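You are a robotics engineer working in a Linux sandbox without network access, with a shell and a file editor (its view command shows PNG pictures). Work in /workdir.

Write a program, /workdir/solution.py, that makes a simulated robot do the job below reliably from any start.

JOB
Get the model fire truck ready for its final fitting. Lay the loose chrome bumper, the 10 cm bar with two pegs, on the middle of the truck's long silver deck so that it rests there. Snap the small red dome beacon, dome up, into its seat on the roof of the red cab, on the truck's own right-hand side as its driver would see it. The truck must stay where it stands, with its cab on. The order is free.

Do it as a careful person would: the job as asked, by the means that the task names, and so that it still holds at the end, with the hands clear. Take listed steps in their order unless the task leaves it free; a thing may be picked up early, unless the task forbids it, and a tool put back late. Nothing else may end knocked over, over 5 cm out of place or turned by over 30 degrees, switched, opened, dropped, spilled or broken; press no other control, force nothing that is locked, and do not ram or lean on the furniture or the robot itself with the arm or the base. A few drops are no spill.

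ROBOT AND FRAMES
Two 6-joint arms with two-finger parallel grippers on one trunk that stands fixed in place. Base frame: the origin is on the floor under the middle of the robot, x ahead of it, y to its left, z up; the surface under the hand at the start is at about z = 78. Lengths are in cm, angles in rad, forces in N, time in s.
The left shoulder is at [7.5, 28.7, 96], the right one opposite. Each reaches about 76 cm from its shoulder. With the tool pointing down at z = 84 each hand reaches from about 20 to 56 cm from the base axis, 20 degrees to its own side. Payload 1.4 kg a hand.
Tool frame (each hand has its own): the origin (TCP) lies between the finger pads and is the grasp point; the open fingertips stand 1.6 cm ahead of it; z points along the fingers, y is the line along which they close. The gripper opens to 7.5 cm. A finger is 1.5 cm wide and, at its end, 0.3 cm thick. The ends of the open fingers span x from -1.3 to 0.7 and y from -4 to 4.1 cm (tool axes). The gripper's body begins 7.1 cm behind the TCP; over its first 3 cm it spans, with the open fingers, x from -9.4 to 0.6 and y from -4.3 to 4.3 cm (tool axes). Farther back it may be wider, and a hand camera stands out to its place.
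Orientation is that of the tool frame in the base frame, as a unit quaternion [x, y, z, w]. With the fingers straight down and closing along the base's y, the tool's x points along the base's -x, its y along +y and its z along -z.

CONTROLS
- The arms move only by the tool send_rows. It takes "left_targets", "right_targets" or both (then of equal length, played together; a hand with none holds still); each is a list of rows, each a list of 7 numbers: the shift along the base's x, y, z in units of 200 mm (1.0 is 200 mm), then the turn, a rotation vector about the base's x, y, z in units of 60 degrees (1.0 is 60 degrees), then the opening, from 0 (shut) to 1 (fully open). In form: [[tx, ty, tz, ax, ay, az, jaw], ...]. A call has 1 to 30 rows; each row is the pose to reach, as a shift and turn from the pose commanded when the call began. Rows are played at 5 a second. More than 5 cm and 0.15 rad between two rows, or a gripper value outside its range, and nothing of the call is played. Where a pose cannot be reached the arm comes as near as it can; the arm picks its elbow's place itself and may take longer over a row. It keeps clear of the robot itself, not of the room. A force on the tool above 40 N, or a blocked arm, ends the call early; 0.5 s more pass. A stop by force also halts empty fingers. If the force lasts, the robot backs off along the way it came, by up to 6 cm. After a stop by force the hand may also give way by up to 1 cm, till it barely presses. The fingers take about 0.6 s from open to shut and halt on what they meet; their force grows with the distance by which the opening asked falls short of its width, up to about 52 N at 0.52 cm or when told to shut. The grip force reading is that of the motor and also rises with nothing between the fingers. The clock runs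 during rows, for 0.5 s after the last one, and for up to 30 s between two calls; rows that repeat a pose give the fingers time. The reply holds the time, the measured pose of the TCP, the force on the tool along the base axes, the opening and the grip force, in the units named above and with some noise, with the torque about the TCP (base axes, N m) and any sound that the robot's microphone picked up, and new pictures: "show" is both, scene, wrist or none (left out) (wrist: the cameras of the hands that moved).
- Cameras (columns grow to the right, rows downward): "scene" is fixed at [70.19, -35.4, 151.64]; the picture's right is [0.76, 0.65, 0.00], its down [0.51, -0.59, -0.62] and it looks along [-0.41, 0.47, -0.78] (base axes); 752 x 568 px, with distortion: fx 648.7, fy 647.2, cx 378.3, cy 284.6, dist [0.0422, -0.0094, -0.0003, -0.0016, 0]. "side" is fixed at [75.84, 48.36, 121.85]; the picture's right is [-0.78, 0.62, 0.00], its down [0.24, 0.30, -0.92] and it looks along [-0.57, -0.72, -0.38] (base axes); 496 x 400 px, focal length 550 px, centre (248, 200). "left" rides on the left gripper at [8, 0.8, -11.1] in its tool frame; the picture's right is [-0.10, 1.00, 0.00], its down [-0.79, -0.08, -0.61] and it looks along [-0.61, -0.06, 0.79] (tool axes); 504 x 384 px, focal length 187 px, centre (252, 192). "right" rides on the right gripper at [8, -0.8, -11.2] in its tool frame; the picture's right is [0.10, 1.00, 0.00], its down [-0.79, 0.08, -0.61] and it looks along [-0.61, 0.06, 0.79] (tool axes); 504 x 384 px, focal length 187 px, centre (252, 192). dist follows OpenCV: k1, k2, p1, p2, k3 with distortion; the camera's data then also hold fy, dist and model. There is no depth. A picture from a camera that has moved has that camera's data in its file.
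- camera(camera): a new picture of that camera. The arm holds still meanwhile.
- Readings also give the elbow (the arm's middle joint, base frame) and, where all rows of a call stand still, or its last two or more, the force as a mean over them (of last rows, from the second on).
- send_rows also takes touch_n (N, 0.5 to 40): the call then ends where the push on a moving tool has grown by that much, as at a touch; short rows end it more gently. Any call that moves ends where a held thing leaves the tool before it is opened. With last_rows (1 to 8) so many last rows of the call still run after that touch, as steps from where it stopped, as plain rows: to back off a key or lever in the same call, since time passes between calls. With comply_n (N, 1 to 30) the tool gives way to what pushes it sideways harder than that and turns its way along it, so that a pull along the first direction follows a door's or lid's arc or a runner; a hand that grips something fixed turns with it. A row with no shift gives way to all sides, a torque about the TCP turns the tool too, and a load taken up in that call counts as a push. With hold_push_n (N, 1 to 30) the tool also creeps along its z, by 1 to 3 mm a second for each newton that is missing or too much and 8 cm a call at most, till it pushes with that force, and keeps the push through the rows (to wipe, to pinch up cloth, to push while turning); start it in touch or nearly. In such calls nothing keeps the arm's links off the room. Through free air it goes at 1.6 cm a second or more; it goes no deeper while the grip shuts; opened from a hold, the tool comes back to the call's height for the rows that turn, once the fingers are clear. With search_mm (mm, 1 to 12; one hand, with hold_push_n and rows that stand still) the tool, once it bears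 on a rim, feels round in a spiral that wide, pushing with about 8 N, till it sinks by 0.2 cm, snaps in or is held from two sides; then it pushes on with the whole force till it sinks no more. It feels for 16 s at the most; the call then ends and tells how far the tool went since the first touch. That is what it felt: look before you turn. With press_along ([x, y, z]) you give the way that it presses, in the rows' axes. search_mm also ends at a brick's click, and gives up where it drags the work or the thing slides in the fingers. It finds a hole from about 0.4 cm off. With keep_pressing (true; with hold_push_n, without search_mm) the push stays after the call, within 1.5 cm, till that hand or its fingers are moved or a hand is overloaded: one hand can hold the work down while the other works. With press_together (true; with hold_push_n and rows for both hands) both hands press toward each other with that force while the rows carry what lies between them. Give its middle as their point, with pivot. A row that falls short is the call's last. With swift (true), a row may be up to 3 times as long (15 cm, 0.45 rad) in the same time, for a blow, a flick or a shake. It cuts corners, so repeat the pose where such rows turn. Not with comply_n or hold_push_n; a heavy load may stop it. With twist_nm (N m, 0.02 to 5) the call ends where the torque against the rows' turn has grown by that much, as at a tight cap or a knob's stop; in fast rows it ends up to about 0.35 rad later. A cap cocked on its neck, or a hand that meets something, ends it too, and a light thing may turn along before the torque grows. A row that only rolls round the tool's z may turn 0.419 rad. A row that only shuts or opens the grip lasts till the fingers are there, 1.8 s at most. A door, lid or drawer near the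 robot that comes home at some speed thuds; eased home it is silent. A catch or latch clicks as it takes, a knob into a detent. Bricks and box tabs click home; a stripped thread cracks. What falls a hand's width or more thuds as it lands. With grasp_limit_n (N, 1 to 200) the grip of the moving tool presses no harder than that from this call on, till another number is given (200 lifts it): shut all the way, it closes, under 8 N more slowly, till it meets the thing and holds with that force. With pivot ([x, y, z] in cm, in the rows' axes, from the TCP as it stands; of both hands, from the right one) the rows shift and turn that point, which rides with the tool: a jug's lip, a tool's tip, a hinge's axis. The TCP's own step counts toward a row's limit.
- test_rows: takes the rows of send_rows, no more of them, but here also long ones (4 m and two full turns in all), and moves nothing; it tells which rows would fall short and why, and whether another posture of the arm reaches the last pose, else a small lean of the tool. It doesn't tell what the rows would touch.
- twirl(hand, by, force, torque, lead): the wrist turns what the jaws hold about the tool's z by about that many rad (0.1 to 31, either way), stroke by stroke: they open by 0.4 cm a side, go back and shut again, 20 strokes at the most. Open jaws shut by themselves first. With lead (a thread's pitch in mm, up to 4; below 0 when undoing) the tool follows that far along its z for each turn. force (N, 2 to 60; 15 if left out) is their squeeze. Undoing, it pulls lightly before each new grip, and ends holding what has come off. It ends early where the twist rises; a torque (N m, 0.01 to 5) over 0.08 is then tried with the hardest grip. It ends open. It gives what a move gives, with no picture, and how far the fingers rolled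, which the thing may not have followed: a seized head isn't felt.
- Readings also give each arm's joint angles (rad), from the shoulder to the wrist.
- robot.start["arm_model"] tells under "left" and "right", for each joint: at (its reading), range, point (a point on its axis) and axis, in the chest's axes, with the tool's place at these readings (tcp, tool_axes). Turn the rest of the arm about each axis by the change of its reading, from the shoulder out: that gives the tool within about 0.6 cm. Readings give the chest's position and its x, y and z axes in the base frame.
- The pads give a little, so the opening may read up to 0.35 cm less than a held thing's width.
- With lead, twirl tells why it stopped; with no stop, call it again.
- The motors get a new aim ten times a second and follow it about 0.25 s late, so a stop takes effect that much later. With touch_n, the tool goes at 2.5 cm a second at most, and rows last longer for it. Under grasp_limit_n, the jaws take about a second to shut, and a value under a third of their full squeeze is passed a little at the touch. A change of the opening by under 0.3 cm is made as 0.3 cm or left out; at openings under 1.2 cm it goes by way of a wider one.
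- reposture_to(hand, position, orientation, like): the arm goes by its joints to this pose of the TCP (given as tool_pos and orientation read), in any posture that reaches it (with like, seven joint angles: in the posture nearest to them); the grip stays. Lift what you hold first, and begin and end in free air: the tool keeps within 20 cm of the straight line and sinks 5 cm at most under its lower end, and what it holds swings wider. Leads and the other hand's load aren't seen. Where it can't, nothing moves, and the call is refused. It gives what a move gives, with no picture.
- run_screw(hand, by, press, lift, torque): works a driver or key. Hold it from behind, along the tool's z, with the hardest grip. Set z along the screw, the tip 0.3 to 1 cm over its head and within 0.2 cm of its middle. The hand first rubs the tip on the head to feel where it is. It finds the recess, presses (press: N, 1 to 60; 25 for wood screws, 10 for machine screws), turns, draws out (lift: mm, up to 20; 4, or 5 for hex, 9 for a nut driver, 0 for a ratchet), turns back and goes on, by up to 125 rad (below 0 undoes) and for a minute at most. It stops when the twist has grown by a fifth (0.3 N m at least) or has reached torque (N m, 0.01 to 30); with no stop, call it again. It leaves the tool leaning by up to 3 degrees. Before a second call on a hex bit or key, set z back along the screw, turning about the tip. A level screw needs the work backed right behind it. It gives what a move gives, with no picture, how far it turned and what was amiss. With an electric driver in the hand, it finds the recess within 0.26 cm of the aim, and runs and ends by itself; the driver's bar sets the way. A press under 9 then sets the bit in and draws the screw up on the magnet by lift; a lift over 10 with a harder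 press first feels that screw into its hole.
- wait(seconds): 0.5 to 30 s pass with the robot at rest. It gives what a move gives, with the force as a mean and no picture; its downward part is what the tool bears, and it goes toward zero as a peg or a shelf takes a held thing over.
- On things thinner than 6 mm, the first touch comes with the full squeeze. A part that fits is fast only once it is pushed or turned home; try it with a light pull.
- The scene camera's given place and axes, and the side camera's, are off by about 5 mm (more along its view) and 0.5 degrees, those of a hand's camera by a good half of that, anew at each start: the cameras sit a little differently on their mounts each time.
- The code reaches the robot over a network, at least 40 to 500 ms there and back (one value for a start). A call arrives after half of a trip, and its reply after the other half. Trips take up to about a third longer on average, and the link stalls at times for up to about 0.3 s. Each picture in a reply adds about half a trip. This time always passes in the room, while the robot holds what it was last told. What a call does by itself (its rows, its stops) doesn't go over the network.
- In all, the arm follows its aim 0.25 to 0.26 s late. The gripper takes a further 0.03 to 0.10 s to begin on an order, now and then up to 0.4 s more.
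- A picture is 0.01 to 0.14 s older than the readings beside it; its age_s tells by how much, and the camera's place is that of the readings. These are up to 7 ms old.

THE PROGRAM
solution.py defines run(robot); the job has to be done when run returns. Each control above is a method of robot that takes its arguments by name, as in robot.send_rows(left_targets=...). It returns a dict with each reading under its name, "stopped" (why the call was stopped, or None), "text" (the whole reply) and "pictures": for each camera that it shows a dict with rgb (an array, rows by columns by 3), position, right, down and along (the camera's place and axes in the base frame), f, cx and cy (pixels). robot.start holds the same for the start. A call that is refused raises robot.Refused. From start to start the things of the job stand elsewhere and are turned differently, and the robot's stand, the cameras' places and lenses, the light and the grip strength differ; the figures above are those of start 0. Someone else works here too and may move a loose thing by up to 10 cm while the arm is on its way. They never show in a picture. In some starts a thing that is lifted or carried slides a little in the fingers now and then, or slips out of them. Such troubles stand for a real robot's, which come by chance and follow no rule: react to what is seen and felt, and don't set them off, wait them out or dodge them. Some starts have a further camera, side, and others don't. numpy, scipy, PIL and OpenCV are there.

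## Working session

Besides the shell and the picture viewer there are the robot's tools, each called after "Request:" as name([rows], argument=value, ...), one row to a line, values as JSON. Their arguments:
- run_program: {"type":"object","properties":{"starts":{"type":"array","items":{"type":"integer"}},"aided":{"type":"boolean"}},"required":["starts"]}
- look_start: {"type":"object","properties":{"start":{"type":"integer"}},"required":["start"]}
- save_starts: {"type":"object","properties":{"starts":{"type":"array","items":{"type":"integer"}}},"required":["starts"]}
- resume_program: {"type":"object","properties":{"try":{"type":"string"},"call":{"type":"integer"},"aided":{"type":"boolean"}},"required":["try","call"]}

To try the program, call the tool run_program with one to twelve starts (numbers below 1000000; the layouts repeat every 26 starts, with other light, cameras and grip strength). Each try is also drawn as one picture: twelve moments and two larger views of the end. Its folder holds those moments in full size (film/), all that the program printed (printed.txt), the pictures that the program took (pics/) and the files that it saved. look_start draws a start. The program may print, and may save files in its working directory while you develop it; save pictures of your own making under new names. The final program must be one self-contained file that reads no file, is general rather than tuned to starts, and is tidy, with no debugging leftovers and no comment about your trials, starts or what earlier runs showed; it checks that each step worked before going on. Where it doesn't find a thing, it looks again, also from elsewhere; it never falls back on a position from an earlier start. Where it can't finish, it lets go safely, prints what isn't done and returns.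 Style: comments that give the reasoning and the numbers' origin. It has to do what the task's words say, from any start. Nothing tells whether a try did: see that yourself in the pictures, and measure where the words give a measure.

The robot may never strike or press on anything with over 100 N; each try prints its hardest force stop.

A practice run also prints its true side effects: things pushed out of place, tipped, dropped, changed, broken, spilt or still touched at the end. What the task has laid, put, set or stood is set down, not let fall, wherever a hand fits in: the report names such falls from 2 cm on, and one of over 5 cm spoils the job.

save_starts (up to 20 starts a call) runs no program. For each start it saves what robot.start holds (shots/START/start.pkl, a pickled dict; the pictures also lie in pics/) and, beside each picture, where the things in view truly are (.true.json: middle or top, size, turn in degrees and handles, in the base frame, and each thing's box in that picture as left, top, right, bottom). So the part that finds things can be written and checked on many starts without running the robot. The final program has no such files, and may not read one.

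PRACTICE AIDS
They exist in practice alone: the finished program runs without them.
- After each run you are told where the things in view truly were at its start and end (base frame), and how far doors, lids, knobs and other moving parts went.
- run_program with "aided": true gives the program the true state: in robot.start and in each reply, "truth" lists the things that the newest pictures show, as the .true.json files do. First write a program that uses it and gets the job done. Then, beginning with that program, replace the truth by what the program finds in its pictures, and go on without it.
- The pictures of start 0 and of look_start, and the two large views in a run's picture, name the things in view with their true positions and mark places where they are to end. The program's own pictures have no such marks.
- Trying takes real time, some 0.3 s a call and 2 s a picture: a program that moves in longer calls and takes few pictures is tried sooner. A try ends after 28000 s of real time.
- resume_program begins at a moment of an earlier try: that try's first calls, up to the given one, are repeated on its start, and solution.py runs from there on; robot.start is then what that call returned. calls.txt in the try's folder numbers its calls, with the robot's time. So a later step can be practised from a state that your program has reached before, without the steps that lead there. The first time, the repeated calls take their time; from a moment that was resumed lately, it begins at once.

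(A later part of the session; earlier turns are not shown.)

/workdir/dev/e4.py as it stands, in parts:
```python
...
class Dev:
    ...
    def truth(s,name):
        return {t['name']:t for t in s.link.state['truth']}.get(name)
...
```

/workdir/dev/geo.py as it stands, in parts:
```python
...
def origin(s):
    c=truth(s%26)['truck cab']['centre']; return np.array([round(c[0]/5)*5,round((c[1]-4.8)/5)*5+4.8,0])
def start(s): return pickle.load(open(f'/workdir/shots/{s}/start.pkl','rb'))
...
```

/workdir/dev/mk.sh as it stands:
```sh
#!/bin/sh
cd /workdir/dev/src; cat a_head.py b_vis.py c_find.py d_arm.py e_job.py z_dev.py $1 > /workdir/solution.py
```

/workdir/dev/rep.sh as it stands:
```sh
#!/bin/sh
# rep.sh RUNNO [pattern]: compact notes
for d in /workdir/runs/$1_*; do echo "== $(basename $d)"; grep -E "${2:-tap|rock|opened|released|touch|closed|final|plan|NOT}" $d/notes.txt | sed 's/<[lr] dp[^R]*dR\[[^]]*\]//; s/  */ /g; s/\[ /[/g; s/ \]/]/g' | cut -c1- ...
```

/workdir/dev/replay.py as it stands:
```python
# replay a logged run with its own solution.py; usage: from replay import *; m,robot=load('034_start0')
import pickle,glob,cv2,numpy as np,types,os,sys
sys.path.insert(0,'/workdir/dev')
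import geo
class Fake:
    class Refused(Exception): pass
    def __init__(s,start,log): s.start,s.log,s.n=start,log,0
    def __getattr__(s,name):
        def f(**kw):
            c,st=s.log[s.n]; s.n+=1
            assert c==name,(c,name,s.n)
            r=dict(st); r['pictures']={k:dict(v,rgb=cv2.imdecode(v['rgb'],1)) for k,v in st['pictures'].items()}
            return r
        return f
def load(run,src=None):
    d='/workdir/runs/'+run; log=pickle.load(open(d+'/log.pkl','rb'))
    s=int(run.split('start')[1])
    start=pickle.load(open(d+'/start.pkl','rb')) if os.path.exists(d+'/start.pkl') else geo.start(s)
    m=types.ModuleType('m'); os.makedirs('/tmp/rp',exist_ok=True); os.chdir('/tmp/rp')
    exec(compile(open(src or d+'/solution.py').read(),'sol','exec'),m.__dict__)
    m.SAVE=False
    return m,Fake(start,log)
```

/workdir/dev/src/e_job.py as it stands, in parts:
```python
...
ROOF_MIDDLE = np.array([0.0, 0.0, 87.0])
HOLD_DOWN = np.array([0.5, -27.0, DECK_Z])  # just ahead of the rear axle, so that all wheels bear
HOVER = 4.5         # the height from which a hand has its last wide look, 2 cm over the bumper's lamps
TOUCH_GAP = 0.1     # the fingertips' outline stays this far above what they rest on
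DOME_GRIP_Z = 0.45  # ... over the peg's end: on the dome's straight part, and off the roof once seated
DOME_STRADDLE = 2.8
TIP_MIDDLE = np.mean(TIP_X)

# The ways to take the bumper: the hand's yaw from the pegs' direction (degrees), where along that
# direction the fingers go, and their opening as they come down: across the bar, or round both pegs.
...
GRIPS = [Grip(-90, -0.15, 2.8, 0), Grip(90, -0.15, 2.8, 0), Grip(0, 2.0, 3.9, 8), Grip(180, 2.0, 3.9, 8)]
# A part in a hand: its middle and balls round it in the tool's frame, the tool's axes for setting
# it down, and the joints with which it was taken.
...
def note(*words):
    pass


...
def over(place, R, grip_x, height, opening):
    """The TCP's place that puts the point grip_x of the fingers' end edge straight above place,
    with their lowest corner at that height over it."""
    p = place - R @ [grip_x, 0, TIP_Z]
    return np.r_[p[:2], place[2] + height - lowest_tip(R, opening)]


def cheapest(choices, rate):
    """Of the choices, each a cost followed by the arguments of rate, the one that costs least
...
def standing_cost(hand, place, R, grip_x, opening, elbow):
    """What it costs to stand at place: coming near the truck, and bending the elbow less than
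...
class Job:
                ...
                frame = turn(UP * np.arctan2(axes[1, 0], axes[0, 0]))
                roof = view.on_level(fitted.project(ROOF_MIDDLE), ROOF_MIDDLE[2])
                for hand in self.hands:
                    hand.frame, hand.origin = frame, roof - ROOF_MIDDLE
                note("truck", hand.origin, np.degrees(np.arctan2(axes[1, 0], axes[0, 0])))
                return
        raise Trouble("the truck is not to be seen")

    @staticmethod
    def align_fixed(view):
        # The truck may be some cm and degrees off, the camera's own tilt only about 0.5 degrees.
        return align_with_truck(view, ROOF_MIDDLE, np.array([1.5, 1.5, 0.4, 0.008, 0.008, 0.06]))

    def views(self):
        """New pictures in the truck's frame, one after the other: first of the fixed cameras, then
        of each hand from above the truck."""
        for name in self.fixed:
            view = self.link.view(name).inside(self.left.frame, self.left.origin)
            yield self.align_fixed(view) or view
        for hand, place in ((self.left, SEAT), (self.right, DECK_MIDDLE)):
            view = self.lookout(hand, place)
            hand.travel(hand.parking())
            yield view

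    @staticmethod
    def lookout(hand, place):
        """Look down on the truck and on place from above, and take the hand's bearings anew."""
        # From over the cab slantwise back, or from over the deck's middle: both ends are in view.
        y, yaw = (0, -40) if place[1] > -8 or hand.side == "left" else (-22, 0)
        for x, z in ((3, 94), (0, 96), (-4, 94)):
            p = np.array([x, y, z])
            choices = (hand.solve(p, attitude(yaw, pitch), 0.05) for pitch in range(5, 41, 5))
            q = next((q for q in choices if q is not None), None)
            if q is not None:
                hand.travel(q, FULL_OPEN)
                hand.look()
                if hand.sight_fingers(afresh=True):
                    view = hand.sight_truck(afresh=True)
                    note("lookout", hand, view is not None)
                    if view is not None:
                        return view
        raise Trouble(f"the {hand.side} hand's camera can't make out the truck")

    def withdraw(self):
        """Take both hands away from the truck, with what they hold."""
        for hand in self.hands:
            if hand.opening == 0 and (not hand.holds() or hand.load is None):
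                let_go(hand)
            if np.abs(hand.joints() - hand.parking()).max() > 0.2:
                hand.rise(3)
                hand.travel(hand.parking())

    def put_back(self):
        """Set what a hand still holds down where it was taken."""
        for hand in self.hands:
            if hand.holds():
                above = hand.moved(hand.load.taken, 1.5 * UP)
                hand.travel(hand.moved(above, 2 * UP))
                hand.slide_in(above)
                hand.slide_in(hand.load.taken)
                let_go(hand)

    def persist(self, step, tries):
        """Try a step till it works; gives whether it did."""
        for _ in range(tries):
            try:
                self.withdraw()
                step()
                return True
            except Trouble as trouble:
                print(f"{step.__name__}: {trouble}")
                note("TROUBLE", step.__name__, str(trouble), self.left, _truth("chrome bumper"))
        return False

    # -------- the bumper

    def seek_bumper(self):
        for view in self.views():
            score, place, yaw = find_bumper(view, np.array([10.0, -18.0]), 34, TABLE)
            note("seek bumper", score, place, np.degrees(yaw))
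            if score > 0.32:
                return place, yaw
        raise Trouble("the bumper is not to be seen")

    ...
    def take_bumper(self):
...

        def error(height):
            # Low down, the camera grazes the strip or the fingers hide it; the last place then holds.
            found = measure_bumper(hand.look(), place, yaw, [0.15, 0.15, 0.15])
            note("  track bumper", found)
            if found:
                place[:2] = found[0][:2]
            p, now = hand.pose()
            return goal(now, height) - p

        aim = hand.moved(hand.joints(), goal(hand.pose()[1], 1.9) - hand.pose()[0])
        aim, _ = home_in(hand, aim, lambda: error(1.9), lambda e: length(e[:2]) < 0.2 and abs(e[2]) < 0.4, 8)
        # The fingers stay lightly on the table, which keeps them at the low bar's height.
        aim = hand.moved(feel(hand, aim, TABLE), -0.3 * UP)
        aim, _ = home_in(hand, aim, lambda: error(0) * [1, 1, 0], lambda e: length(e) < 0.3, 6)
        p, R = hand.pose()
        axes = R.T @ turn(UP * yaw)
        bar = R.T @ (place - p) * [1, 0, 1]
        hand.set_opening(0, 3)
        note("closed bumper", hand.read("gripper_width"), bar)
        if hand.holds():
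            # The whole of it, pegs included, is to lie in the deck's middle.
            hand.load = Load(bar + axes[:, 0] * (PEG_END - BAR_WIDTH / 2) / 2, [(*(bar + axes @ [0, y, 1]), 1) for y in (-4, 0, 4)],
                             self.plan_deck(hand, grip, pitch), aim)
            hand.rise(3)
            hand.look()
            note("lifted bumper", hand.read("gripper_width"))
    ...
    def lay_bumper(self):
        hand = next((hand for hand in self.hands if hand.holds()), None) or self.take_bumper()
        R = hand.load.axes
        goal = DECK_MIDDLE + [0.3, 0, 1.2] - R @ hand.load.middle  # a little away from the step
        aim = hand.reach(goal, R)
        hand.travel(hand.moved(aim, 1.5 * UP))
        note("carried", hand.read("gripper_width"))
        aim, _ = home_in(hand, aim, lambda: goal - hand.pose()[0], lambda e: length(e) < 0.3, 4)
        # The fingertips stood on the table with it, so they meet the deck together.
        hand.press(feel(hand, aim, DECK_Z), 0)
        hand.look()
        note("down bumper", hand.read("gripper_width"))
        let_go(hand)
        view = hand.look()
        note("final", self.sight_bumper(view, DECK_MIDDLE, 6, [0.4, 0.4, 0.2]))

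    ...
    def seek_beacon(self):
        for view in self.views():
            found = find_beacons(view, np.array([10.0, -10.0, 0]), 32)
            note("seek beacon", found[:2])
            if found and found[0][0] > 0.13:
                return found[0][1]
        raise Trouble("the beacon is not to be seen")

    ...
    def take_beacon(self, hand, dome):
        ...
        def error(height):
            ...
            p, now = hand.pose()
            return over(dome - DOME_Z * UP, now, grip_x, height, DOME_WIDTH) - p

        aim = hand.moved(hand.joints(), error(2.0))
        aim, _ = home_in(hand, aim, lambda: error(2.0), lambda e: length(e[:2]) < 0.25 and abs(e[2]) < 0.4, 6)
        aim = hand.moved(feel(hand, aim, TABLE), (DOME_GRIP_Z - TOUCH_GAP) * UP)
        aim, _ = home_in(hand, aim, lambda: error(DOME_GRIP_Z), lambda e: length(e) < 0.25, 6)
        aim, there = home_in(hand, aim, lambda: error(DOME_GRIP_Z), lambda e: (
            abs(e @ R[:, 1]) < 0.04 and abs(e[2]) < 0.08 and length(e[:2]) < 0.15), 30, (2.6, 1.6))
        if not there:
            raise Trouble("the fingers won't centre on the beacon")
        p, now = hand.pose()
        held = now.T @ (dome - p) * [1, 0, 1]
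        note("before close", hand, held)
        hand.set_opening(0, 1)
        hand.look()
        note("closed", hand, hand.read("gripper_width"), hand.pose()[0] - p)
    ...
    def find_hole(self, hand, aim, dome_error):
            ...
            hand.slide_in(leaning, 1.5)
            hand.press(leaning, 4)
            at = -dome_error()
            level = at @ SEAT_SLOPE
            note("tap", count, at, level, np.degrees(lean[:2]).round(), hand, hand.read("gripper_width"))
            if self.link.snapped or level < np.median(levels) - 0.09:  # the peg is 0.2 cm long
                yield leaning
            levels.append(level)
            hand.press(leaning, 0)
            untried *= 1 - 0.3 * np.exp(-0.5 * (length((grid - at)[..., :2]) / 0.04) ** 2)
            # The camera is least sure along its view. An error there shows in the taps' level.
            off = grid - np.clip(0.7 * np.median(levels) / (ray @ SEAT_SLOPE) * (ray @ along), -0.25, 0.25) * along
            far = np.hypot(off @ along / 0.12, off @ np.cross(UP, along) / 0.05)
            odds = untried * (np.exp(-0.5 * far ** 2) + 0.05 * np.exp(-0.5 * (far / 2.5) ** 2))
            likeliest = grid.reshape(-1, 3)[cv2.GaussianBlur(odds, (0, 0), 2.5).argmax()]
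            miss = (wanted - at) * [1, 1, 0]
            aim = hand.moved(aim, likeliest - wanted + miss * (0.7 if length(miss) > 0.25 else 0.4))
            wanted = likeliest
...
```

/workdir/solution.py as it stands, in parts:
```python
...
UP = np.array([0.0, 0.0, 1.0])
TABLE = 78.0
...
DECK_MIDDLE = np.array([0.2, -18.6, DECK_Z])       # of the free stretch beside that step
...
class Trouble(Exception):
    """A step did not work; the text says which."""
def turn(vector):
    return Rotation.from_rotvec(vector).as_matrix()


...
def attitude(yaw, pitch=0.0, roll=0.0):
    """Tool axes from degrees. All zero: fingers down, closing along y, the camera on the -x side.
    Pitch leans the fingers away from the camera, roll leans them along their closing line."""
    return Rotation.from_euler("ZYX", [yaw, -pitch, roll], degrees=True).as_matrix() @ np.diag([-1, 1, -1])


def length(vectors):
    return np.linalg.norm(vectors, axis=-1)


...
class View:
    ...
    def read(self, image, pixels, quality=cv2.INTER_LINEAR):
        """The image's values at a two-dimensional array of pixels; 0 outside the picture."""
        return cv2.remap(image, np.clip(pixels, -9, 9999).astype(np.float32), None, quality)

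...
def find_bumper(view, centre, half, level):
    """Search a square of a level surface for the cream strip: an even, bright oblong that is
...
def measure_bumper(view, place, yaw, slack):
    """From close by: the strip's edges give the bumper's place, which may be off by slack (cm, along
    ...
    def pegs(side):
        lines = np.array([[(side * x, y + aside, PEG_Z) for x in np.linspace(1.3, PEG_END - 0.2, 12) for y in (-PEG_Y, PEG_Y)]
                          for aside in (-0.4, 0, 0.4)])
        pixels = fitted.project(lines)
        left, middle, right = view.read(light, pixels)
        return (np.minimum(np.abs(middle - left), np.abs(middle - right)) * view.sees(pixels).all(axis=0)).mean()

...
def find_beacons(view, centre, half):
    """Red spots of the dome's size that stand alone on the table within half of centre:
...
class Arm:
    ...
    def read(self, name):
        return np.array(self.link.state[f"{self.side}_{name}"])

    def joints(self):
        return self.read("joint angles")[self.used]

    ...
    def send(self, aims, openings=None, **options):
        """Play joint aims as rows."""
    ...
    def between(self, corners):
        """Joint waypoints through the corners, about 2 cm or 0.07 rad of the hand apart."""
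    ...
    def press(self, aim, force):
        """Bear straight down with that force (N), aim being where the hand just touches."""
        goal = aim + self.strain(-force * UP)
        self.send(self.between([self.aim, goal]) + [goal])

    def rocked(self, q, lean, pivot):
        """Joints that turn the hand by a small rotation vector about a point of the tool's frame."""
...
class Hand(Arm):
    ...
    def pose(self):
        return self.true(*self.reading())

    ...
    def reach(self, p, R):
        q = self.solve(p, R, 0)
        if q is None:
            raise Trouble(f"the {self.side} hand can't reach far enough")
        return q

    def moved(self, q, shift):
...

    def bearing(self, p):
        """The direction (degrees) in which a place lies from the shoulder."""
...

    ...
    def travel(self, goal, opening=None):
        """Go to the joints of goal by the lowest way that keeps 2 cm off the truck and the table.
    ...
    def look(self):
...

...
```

```bash
cd /workdir/dev; python3 - <<'E'
def sub(f,a,b,c=1):
    s=open('src/'+f).read(); assert s.count(a)>=1,(f,a); open('src/'+f,'w').write(s.replace(a,b,c))
J='e_job.py'
sub(J,'''HOVER = 4.5         # the height from which a hand has its last wide look, 2 cm over the bumper's lamps
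''','''HOVER = 4.5         # the height from which a hand has its last wide look, 2 cm over the bumper's lamps
BAR_HOVER = 6.5     # from here the fingers hide none of the bumper
''')
sub(J,'''DOME_GRIP_Z = 0.45  # ... over the peg's end: on the dome's straight part, and off the roof once seated''',
'''DOME_GRIP_Z = 0.6   # ... over the peg's end: midway between the rim (0.45) and the dome's round top (0.75)''')
s=open('src/'+J).read()
a=s.index('# The ways to take the bumper'); b=s.index('# A part in a hand')
s=s[:a]+'''# The ways to take the bumper: the hand's yaw from the pegs' direction (degrees), where in the bumper's
# frame the fingers go, and their opening as they come down. They go across the bar, between the pegs
# or at the strip's nearer end, or else round both pegs.
Grip = collections.namedtuple("Grip", "yaw at straddle cost")
GRIPS = [Grip(-90, (-0.15, 0, 0), 2.8, 0), Grip(90, (-0.15, 0, 0), 2.8, 0),
         Grip(-90, (-0.1, 2.4, 0), 2.8, 10), Grip(90, (-0.1, -2.4, 0), 2.8, 10),
         Grip(0, (2.0, 0, 0), 3.9, 8), Grip(180, (2.0, 0, 0), 3.9, 8)]
'''+s[b:]
a=s.index('    def seek_bumper'); b=s.index('        def error(height):\n            # Low down')
s=s[:a]+'''    @staticmethod
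    def sight_bumper(view, near, reach, doubt):
        """The bumper's place and yaw within reach of near, or None. The camera's height over the
        surface may be off by doubt (cm), which at a grazing angle changes the strip's size."""
        score, place, yaw = max((find_bumper(view, near, reach, near[2] + z) for z in {-doubt, 0, doubt, 2 * doubt}),
                                key=lambda found: found[0])
        found = measure_bumper(view, place, yaw, [0.5, 0.5, 0.05 + doubt / 2]) if score > 0.25 else None
        note("sight bumper", score, place, found)
        return found

    def seek_bumper(self):
        for view in self.views():
            found = self.sight_bumper(view, TABLE_MIDDLE, 34, 0)
            if found:
                return found
        raise Trouble("the bumper is not to be seen")

    @staticmethod
    def plan_deck(hand, grip, pitch):
        """The hand's attitude that lays the bumper along the deck, or None."""
        for yaw in sorted((grip.yaw, grip.yaw - 180), key=lambda yaw: -np.cos(np.radians(yaw - hand.bearing(DECK_MIDDLE)))):
            if standing_cost(hand, DECK_MIDDLE + 0.8 * UP, attitude(yaw, pitch), TIP_MIDDLE, 1.5, 0) < np.inf:
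                return attitude(yaw, pitch)
        return None

    def plan_bumper(self, hand, place, yaw):
        """The most upright way to take the bumper that also reaches the deck: (cost, grip, skew, pitch,
        roll). Skewed fingers turn it as they close; rolled ones lift a pad off it, which costs most."""
        def rate(grip, skew, pitch, roll):
            R = attitude(np.degrees(yaw) + grip.yaw + skew, pitch, roll)
            cost = standing_cost(hand, place + turn(UP * yaw) @ grip.at, R, TIP_MIDDLE, grip.straddle, 0.8)
            return cost if cost == np.inf or self.plan_deck(hand, grip, pitch) is not None else np.inf

        return cheapest([(grip.cost + 1.5 * abs(skew) + abs(pitch) + 2.5 * abs(roll), grip, skew, pitch, roll)
                         for grip in GRIPS for skew in (-10, 0, 10) for pitch in range(-20, 45, 4)
                         for roll in (range(-12, 13, 4) if grip.yaw % 180 else [0])], rate)

    def take_bumper(self):
        place, yaw = self.seek_bumper()
        plans = [(plan[0] + 5 * (hand is self.left), hand) for hand in self.hands if (plan := self.plan_bumper(hand, place, yaw))]
        if not plans:
            raise Trouble("the bumper is out of reach")
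        hand = min(plans, key=lambda plan: plan[0])[1]
        place, yaw = self.sight_bumper(self.lookout(hand, place), np.r_[place[:2], TABLE], 12, 0) or (place, yaw)
        place[2] = TABLE

        def goal(R, height):
            return over(place + turn(UP * yaw) @ grip.at, R, TIP_MIDDLE, height, grip.straddle)

        for _ in range(4):  # till it is found where it was expected
            plan = self.plan_bumper(hand, place, yaw)
            note("plan", hand.side, plan)
            if plan is None:
                raise Trouble("the bumper is out of reach")
            _, grip, skew, pitch, roll = plan
            R = attitude(np.degrees(yaw) + grip.yaw + skew, pitch, roll)
            hand.travel(hand.moved(hand.reach(goal(R, 0), R), BAR_HOVER * UP), grip.straddle)
            found = self.sight_bumper(hand.look(), place, 12, 0.8)
            if found is None:
                raise Trouble("the bumper is not where it was")
            # The strip's size tells how far it is, and with that how high the hand really stands.
            (was, was_yaw), (place, yaw) = (place, yaw), found
            hand.offset[2] += TABLE - place[2]
            place[2] = TABLE
            if length(place - was) < 3 and np.cos(yaw - was_yaw) > np.cos(0.15):
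                break

'''+s[b:]
s=s.replace('''        aim = hand.moved(hand.joints(), goal(hand.pose()[1], 1.9) - hand.pose()[0])
''','''        aim = hand.rocked(hand.joints(), UP * np.arcsin(np.sin(yaw - was_yaw)), np.zeros(3))
        aim = hand.moved(aim, goal(R, 1.9) - hand.pose()[0])
''')
s=s.replace('''        axes = R.T @ turn(UP * yaw)
        bar = R.T @ (place - p) * [1, 0, 1]
''','''        # Closing lines it up with the pads and centres it between them.
        axes = attitude(grip.yaw, pitch).T
        bar = R.T @ (place - p) * [1, 0, 1]
''')
s=s.replace('''note("final", self.sight_bumper(view, DECK_MIDDLE, 6, [0.4, 0.4, 0.2]))''','''note("final", self.sight_bumper(view, DECK_MIDDLE, 6, 0.4))''')
s=s.replace('''find_beacons(view, np.array([10.0, -10.0, 0]), 32)''','''find_beacons(view, TABLE_MIDDLE, 34)''')
s=s.replace('''HOLD_DOWN =''','''TABLE_MIDDLE = np.array([8.0, -15.0, TABLE])  # of the part that the hands can reach
HOLD_DOWN =''',1)
s=s.replace('''            hand.press(leaning, 0)
            untried''','''            # Straight up before anything else: the peg may have caught in the hole's mouth.
            hand.send(hand.between([hand.aim, leaning, hand.moved(leaning, 1.3 * UP)]))
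            untried''')
s=s.replace('abs(e[2]) < 0.08 and','abs(e[2]) < 0.07 and')
open('src/'+J,'w').write(s)
E
./mk.sh; cat > t8.py <<'E'
from replay import *
import time
m,_=load('034_start0','/workdir/solution.py')
class R: pass
for s in map(int,sys.argv[1:]):
    r=R(); r.start=geo.start(s); j=m.Job(r); o=geo.origin(s); T=geo.truth(s)
    for h in j.hands: h.origin=o
    b=T['chrome bumper']; yaw=np.radians(b['yaw']); place=np.r_[(np.array(b['centre'])-o)[:2],78]-0.89*np.array([np.cos(yaw),np.sin(yaw),0])
    t=time.time(); out=[]
    for h in j.hands:
        p=j.plan_bumper(h,place,yaw)
        if p: out.append('%s c%d g%d y%.1f s%d p%d r%d'%(h.side[0],p[0],p[1].yaw,p[1].at[1],*p[2:]))
    print(s,out,'t %.1f'%(time.time()-t))
E
python3 t8.py 0 1 3 7 8 12 17 21 4
```

```text
0 ['l c73 g180 y0.0 s0 p32 r0', 'r c8 g-90 y0.0 s0 p8 r0'] t 2.3
1 ['l c127 g-90 y2.4 s-10 p40 r4', 'r c28 g0 y0.0 s0 p20 r0'] t 1.9
3 ['l c105 g90 y-2.4 s0 p16 r0', 'r c23 g180 y0.0 s0 p12 r0'] t 1.8
7 ['l c67 g0 y0.0 s10 p44 r0', 'r c52 g180 y0.0 s0 p44 r0'] t 3.3
8 ['l c79 g-90 y2.4 s0 p32 r12', 'r c32 g90 y0.0 s0 p32 r0'] t 3.5
12 ['r c16 g0 y0.0 s0 p8 r0'] t 0.9
17 ['r c66 g-90 y0.0 s0 p36 r-12'] t 3.6
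21 ['r c21 g90 y0.0 s0 p0 r-8'] t 1.9
4 ['r c7 g-90 y0.0 s0 p0 r0'] t 1.1
```

```bash
cd /workdir/dev; sed -i 's/for pitch in range(-20, 45, 4)/for pitch in range(-20, 41, 4)/' src/e_job.py; ./mk.sh; cat > rep2.sh <<'E'
#!/bin/sh
# one compact line per stage
for d in /workdir/runs/$1_*; do f=$d/notes.txt; echo "== $(basename $d) homing $(grep -c home_in $f) taps $(grep -c ' tap ' $f) rocks $(grep -c ' rock ' $f) | $(grep 'plan left' $f | head -1 | sed 's/.*left//; s/ \[.*//') $(grep 'closed <' $f | sed 's/.*\] t/t/; s/ y.*> / w/; s/ \[.*//' | tr '\n' ' ') | $(grep -E 'plan (right|left) \([0-9.]* \(' $f | tail -1 | sed 's/.*plan//') $(grep 'closed bumper' $f | sed 's/.*closed bumper/w/; s/\[.*\] t/t/' | tr '\n' ' ') | $(grep -E 'final' $f | tail -1| sed 's/.* bu/bu/')"; grep -E "TROUBLE" $f | sed 's/<[lr] dp[^R]*dR\[[^]]*\]//; s/  */ /g' | cut -c1-190; done
E
chmod +x rep2.sh
```

```text
(no output)
```

Request:
run_program(starts=[7,3,17,12], aided=true)

```text
start 7: the program ran to its end; ended at 141 s after 82 calls; force stops 0; side effects: none; picture: runs/060_start7/film.png
truly, at the start (base frame, cm): chrome bumper middle [56.9, 0.3, 79.4], turned -93.0 degrees; truck deck top [45.2, -3.8, 83.8], turned -90.0 degrees; truck cab middle [45.0, 14.8, 83.8], turned -90.0 degrees; front left wheel middle [40.8, 12.5, 80.1], turned to -0.0 degrees (shut 0.0, open 360.0); boom rest middle [45.0, 7.4, 85.1], turned -90.0 degrees; front right wheel middle [49.2, 12.5, 80.1], turned to -0.0 degrees (shut 0.0, open 360.0); model fire truck middle [44.9, -2.9, 82.1], turned -90.0 degrees; rear left wheel middle [41.5, -15.4, 80.1], turned to -0.0 degrees (shut 0.0, open 360.0); roof beacon middle [57.0, 12.0, 78.6], turned -90.0 degrees; rear right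 wheel middle [48.4, -15.4, 80.1], turned to -0.0 degrees (shut 0.0, open 360.0); wax tin middle [65.5, -43.0, 78.7], turned -90.0 degrees
truly, at the end (base frame, cm): chrome bumper middle [46.2, -3.2, 85.0], turned -180.0 degrees; truck deck top [45.2, -3.7, 83.8], turned -90.0 degrees; truck cab middle [44.9, 14.8, 83.8], turned -88.0 degrees; roof beacon middle [47.5, 15.2, 87.7], turned -71.0 degrees; rear left wheel middle [41.6, -15.3, 80.1], turned to -2.4 degrees (shut 0.0, open 360.0); front left wheel middle [40.8, 12.6, 80.1], turned to -2.3 degrees (shut 0.0, open 360.0); rear right wheel middle [48.5, -15.3, 80.1], turned to -2.4 degrees (shut 0.0, open 360.0); boom rest middle [45.0, 7.5, 85.1], turned -90.0 degrees; front right wheel middle [49.2, 12.6, 80.1], turned to -2.4 degrees (shut 0.0, open 360.0)
truly, parts that move: front left wheel turns from 0 (shut) to 360 (open) degrees: -0 at the start, -5.6 to -0 on the way, -2.3 at the end; front right wheel turns from 0 (shut) to 360 (open) degrees: -0 at the start, -5.6 to -0 on the way, -2.4 at the end; rear left wheel turns from 0 (shut) to 360 (open) degrees: -0 at the start, -5.6 to -0 on the way, -2.4 at the end; rear right wheel turns from 0 (shut) to 360 (open) degrees: -0 at the start, -5.6 to -0 on the way, -2.4 at the end
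   #45 heard: snap

start 3: the program ran to its end; ended at 147 s after 86 calls; force stops 0; side effects: none; picture: runs/060_start3/film.png
truly, at the start (base frame, cm): chrome bumper middle [51.8, -5.8, 79.4], turned -123.0 degrees; truck deck top [40.2, -8.8, 83.8], turned -90.0 degrees; truck cab middle [40.0, 9.8, 83.8], turned -90.0 degrees; rear left wheel middle [36.5, -20.4, 80.1], turned to -0.0 degrees (shut 0.0, open 360.0); model fire truck middle [39.9, -7.9, 82.1], turned -90.0 degrees; boom rest middle [40.0, 2.3, 85.1], turned -90.0 degrees; rear right wheel middle [43.4, -20.4, 80.1], turned to -0.0 degrees (shut 0.0, open 360.0); front left wheel middle [35.8, 7.5, 80.1], turned to -0.0 degrees (shut 0.0, open 360.0); front right wheel middle [44.2, 7.5, 80.1], turned to -0.0 degrees (shut 0.0, open 360.0); roof beacon middle [52.0, 7.0, 78.6], turned -90.0 degrees
truly, at the end (base frame, cm): chrome bumper middle [40.3, -8.8, 85.0], turned -180.0 degrees; truck deck top [40.2, -8.8, 83.8], turned -90.0 degrees; truck cab middle [39.8, 9.6, 83.8], turned -89.0 degrees; rear left wheel middle [36.5, -20.4, 80.1], turned to 0.4 degrees (shut 0.0, open 360.0); rear right wheel middle [43.4, -20.4, 80.1], turned to 0.4 degrees (shut 0.0, open 360.0); roof beacon middle [42.4, 10.1, 87.7], turned -66.0 degrees; front left wheel middle [35.8, 7.5, 80.1], turned to 0.4 degrees (shut 0.0, open 360.0); model fire truck middle [39.9, -7.9, 82.1], turned -90.0 degrees; front right wheel middle [44.2, 7.5, 80.1], turned to 0.4 degrees (shut 0.0, open 360.0); boom rest middle [40.0, 2.3, 85.1], turned -90.0 degrees; wax tin middle [60.5, -48.0, 78.7], turned -90.0 degrees
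truly, parts that move: rear left wheel turns from 0 (shut) to 360 (open) degrees: -0 at the start, -0 to 1.1 on the way, 0.4 at the end; rear right wheel turns from 0 (shut) to 360 (open) degrees: -0 at the start, -0 to 5.6 on the way, 0.4 at the end; front left wheel turns from 0 (shut) to 360 (open) degrees: -0 at the start, -0 to 5.6 on the way, 0.4 at the end; front right wheel turns from 0 (shut) to 360 (open) degrees: -0 at the start, -0 to 5.6 on the way, 0.4 at the end; clothes peg leg turns from 0 (shut) to 14 (open) degrees: -0 at the start, -0 to -0 on the way, -0 at the end; magnifier head turns from -15 (shut) to 60 (open) degrees: -0 at the start, -0 to -0 on the way, -0 at the end
   #52 heard: snap

start 17: the program ran to its end; ended at 193 s after 99 calls; force stops 0; side effects: none; picture: runs/060_start17/film.png
truly, at the start (base frame, cm): chrome bumper middle [62.8, -12.3, 79.2], turned 173.0 degrees; truck deck top [50.2, -3.8, 83.8], turned -90.0 degrees; truck cab middle [50.0, 14.8, 83.8], turned -90.0 degrees; front left wheel middle [45.8, 12.5, 80.1], turned to -0.0 degrees (shut 0.0, open 360.0); boom rest middle [50.0, 7.3, 85.1], turned -90.0 degrees; model fire truck middle [49.9, -2.9, 82.1], turned -90.0 degrees; front right wheel middle [54.2, 12.5, 80.1], turned to -0.0 degrees (shut 0.0, open 360.0); roof beacon middle [62.0, 12.0, 78.6], turned -90.0 degrees; rear left wheel middle [46.5, -15.4, 80.1], turned to -0.0 degrees (shut 0.0, open 360.0); rear right wheel middle [53.4, -15.4, 80.1], turned to -0.0 degrees (shut 0.0, open 360.0)
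truly, at the end (base frame, cm): chrome bumper middle [50.1, -1.5, 85.0], turned -177.0 degrees; truck deck top [50.2, -3.2, 83.8], turned -90.0 degrees; truck cab middle [49.9, 15.5, 83.8], turned -89.0 degrees; rear left wheel middle [46.6, -14.8, 80.1], turned to -17.0 degrees (shut 0.0, open 360.0); roof beacon middle [52.4, 15.9, 87.7], turned -66.0 degrees; front left wheel middle [45.8, 13.1, 80.1], turned to -16.9 degrees (shut 0.0, open 360.0); boom rest middle [50.0, 8.0, 85.1], turned -90.0 degrees; rear right wheel middle [53.5, -14.8, 80.1], turned to -17.0 degrees (shut 0.0, open 360.0); front right wheel middle [54.2, 13.1, 80.1], turned to -17.0 degrees (shut 0.0, open 360.0)
truly, parts that move: front left wheel turns from 0 (shut) to 360 (open) degrees: -0 at the start, -16.9 to -0 on the way, -16.9 at the end; front right wheel turns from 0 (shut) to 360 (open) degrees: -0 at the start, -17 to -0 on the way, -17 at the end; rear left wheel turns from 0 (shut) to 360 (open) degrees: -0 at the start, -17 to -0 on the way, -17 at the end; rear right wheel turns from 0 (shut) to 360 (open) degrees: -0 at the start, -17 to -0 on the way, -17 at the end
   #63 heard: snap

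start 12: the program ran to its end; ended at 196 s after 99 calls; force stops 0; side effects: none; picture: runs/060_start12/film.png
truly, at the start (base frame, cm): chrome bumper middle [54.3, -23.0, 79.2], turned 10.0 degrees; truck deck top [45.2, -8.8, 83.8], turned -90.0 degrees; truck cab middle [45.0, 9.8, 83.8], turned -90.0 degrees; front left wheel middle [40.8, 7.5, 80.1], turned to -0.0 degrees (shut 0.0, open 360.0); boom rest middle [45.0, 2.3, 85.1], turned -90.0 degrees; front right wheel middle [49.2, 7.5, 80.1], turned to -0.0 degrees (shut 0.0, open 360.0); model fire truck middle [44.9, -7.9, 82.1], turned -90.0 degrees; roof beacon middle [57.0, 7.0, 78.6], turned -90.0 degrees; rear left wheel middle [41.5, -20.4, 80.1], turned to -0.0 degrees (shut 0.0, open 360.0); rear right wheel middle [48.4, -20.4, 80.1], turned to -0.0 degrees (shut 0.0, open 360.0); wax tin middle [65.5, -48.0, 78.7], turned -90.0 degrees
truly, at the end (base frame, cm): chrome bumper middle [45.1, -8.9, 85.0], turned 1.0 degrees; truck deck top [45.2, -9.0, 83.8], turned -90.0 degrees; truck cab middle [44.9, 9.7, 83.8], turned -89.0 degrees; rear left wheel middle [41.5, -20.6, 80.1], turned to 5.6 degrees (shut 0.0, open 360.0); rear right wheel middle [48.4, -20.6, 80.1], turned to 5.6 degrees (shut 0.0, open 360.0); roof beacon middle [47.5, 10.1, 87.7], turned -71.0 degrees; front left wheel middle [40.8, 7.3, 80.1], turned to 5.6 degrees (shut 0.0, open 360.0); model fire truck middle [44.9, -8.1, 82.1], turned -90.0 degrees
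truly, parts that move: front left wheel turns from 0 (shut) to 360 (open) degrees: -0 at the start, -0 to 5.6 on the way, 5.6 at the end; front right wheel turns from 0 (shut) to 360 (open) degrees: -0 at the start, -0 to 5.6 on the way, 5.6 at the end; rear left wheel turns from 0 (shut) to 360 (open) degrees: -0 at the start, -0 to 5.6 on the way, 5.6 at the end; rear right wheel turns from 0 (shut) to 360 (open) degrees: -0 at the start, -0 to 5.6 on the way, 5.6 at the end
   #60 heard: snap
```

```bash
cd /workdir/dev; ./rep2.sh 060; ./rep.sh 060 " tap |rock|touch <r|carried|down bumper|sight bumper" | cut -c1-125
```

```text
== 060_start12 homing 25 taps 1 rocks 0 |  (23.50 -50 27) t0 w0.6  |  right (16.00 (0 (2.00 0 0) 3.90 8) 0 8 0)  w 2.58 t0 y11  | bu[  0.2 -18.6  85. ] t0 y1
== 060_start17 homing 22 taps 2 rocks 0 |  (37.69 -55 33) t1 w0.58  |  right (85.81 (-90 (-0.10 2.40 0) 2.80 10) 0 40 -12)  w 1.01 t0 y171  | bu[  0.2 -17.   85. ] t0 y-177
== 060_start3 homing 11 taps 4 rocks 0 |  (15.12 -55 18) t2 w0.59  |  right (20.48 (180 (2.00 0 0) 3.90 8) 0 12 0)  w 2.57 t3 y-124  | bu[  0.5 -18.4  85. ] t0 y-180
== 060_start7 homing 13 taps 2 rocks 0 |  (22.25 -50 24) t1 w0.6  |  right (67.40 (180 (2.00 0 0) 3.90 8) -10 40 0)  w 2.57 t5 y-100  | bu[  1.3 -18.   85. ] t0 y-180
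== 060_start12
#9 touch be[12. -2.6 78.6] t0 y-90> 0.90 0.07 
#62 tap 0 [-0.11 0.07 -0.2] -0.22 [0. 0.] be[2.6 0.4 87.7] t1 y-71> 0.62 
#72 sight bumper 0.88 [8.41 -32.96 78.] ([8.5 -33.01 78.] 0.18) bu[9.4 -32.7 79.2] t0 y10
#74 sight bumper 0.13 [13.5 -41.21 78.] None bu[9.4 -32.7 79.2] t0 y10
#76 sight bumper 0.85 [8.86 -32.75 77.2] ([8.48 -32.94 77.89] 0.17) bu[9.4 -32.7 79.2] t0 y10
#83 touch be[2.6 0.4 87.7] t0 y-71> 0.90 0.16 
#89 carried 2.58 
#92 touch be[2.6 0.4 87.7] t0 y-71> 0.90 0.03 
#94 down bumper 2.58 bu[0.2 -18.6 85.1] t1 y1
#97 sight bumper 0.47 [-0.6 -18.4 83.4] ([-0.7 -18.48 83.58] 0.01) bu[0.2 -18.6 85.] t0 y1
== 060_start17
#9 touch be[12. -2.9 78.6] t0 y-90> 0.90 -0.00 
#60 tap 0 [-0. 0.08 0.08] 0.08 [0. 0.] be[2.6 0.4 87.9] t2 y-66> 0.58 
#64 tap 1 [-0.05 0.05 -0.12] -0.13 [-0. -0.] be[2.6 0.5 87.7] t2 y-66> 0.58 
#74 sight bumper 0.80 [13.69 -27.65 78.] ([13.65 -27.54 78.] 3.01) bu[12.9 -27.3 79.2] t0 y173
#76 sight bumper 0.70 [14.05 -27.61 78.] ([13.96 -27.64 78.] 3.00) bu[12.9 -27.3 79.2] t0 y173
#78 sight bumper 0.79 [13.94 -29.06 78.8] ([14.04 -28.35 78.44] 3.02) bu[12.9 -27.3 79.2] t0 y173
#83 touch be[2.5 0.5 87.7] t0 y-66(old)> 0.90 -0.15 
#89 carried 1.01 
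#91 touch be[2.5 0.5 87.7] t0 y-66> 0.90 -0.15 
#93 down bumper 1.01 bu[0.4 -16.9 85.3] t9 y-177
#96 sight bumper 0.39 [1.15 -17.03 84.2] ([1.13 -16.17 83.89] 3.22) bu[0.2 -17. 85.] t0 y-177
== 060_start3
#10 touch be[12. -2.7 78.6] t0 y-90> 0.90 0.10 
#41 tap 0 [0.01 0.12 0.12] 0.12 [0. 0.] be[2.6 0.4 87.9] t1 y-66> 0.59 
#45 tap 1 [-0.01 0.12 0.15] 0.14 [-0. -0.] be[2.5 0.4 87.9] t1 y-66> 0.59 
#49 tap 2 [-0. 0.13 0.09] 0.09 [0. 0.] be[2.6 0.5 87.9] t1 y-66> 0.59 
#53 tap 3 [-0.03 0.14 -0.07] -0.08 [1. -2.] be[2.6 0.4 87.7] t2 y-66> 0.59 
#63 sight bumper 0.65 [12.35 -14.46 78.] ([12.41 -14.58 77.99] 4.13) bu[12. -15.3 79.4] t3 y-123
#65 sight bumper 0.51 [12.41 -14.58 78.] ([12.36 -14.65 78.] 4.16) bu[12. -15.3 79.4] t3 y-123
#67 sight bumper 0.71 [12.74 -13.44 77.2] ([12.38 -13.96 77.83] 4.13) bu[12. -15.3 79.4] t3 y-123
#70 touch be[2.6 0.4 87.7] t0 y-66> 0.90 1.04 
#76 carried 2.57 
#78 touch be[2.6 0.4 87.7] t0 y-66> 0.90 -0.48 
#79 touch be[2.6 0.4 87.7] t0 y-66> 1.40 -0.61 
#81 down bumper 2.57 bu[0.4 -18.3 85.1] t3 y180
#84 sight bumper 0.29 [1.61 -18.2 83.4] ([1.48 -18.26 83.58] 3.13) bu[0.5 -18.4 85.] t0 y-180
== 060_start7
#10 touch be[12. -2.8 78.6] t0 y-90> 0.90 0.41 
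#43 tap 0 [0.12 0.02 0.04] 0.07 [0. 0.] be[2.6 0.4 87.9] t1 y-70> 0.6 
#47 tap 1 [0.03 0.13 -0.12] -0.11 [-0. -0.] be[2.6 0.4 87.7] t1 y-70> 0.6 
#57 sight bumper 0.89 [12. -13.8 78.] ([12.05 -13.89 77.99] 4.65) bu[12. -14.6 79.4] t2 y-93
#59 sight bumper 0.47 [12.25 -13.69 78.] ([11.98 -13.83 78.] 4.67) bu[12. -14.6 79.4] t2 y-93
#61 sight bumper 0.51 [12.38 -13.23 78.] ([12.35 -13.61 78.16] 4.70) bu[12. -14.6 79.4] t2 y-93
#66 touch be[2.6 0.4 87.7] t0 y-71> 0.90 0.10 
#72 carried 2.57 
#74 touch be[2.6 0.4 87.7] t0 y-71> 0.90 -0.47 
#75 touch be[2.6 0.4 87.7] t0 y-71> 1.40 -0.50 
#77 down bumper 2.57 bu[1.1 -18.1 85.2] t5 y-180
#80 sight bumper 0.50 [2.8 -18.4 83.4] ([2.55 -18.3 83.48] 3.17) bu[1.3 -18. 85.] t0 y-180
```

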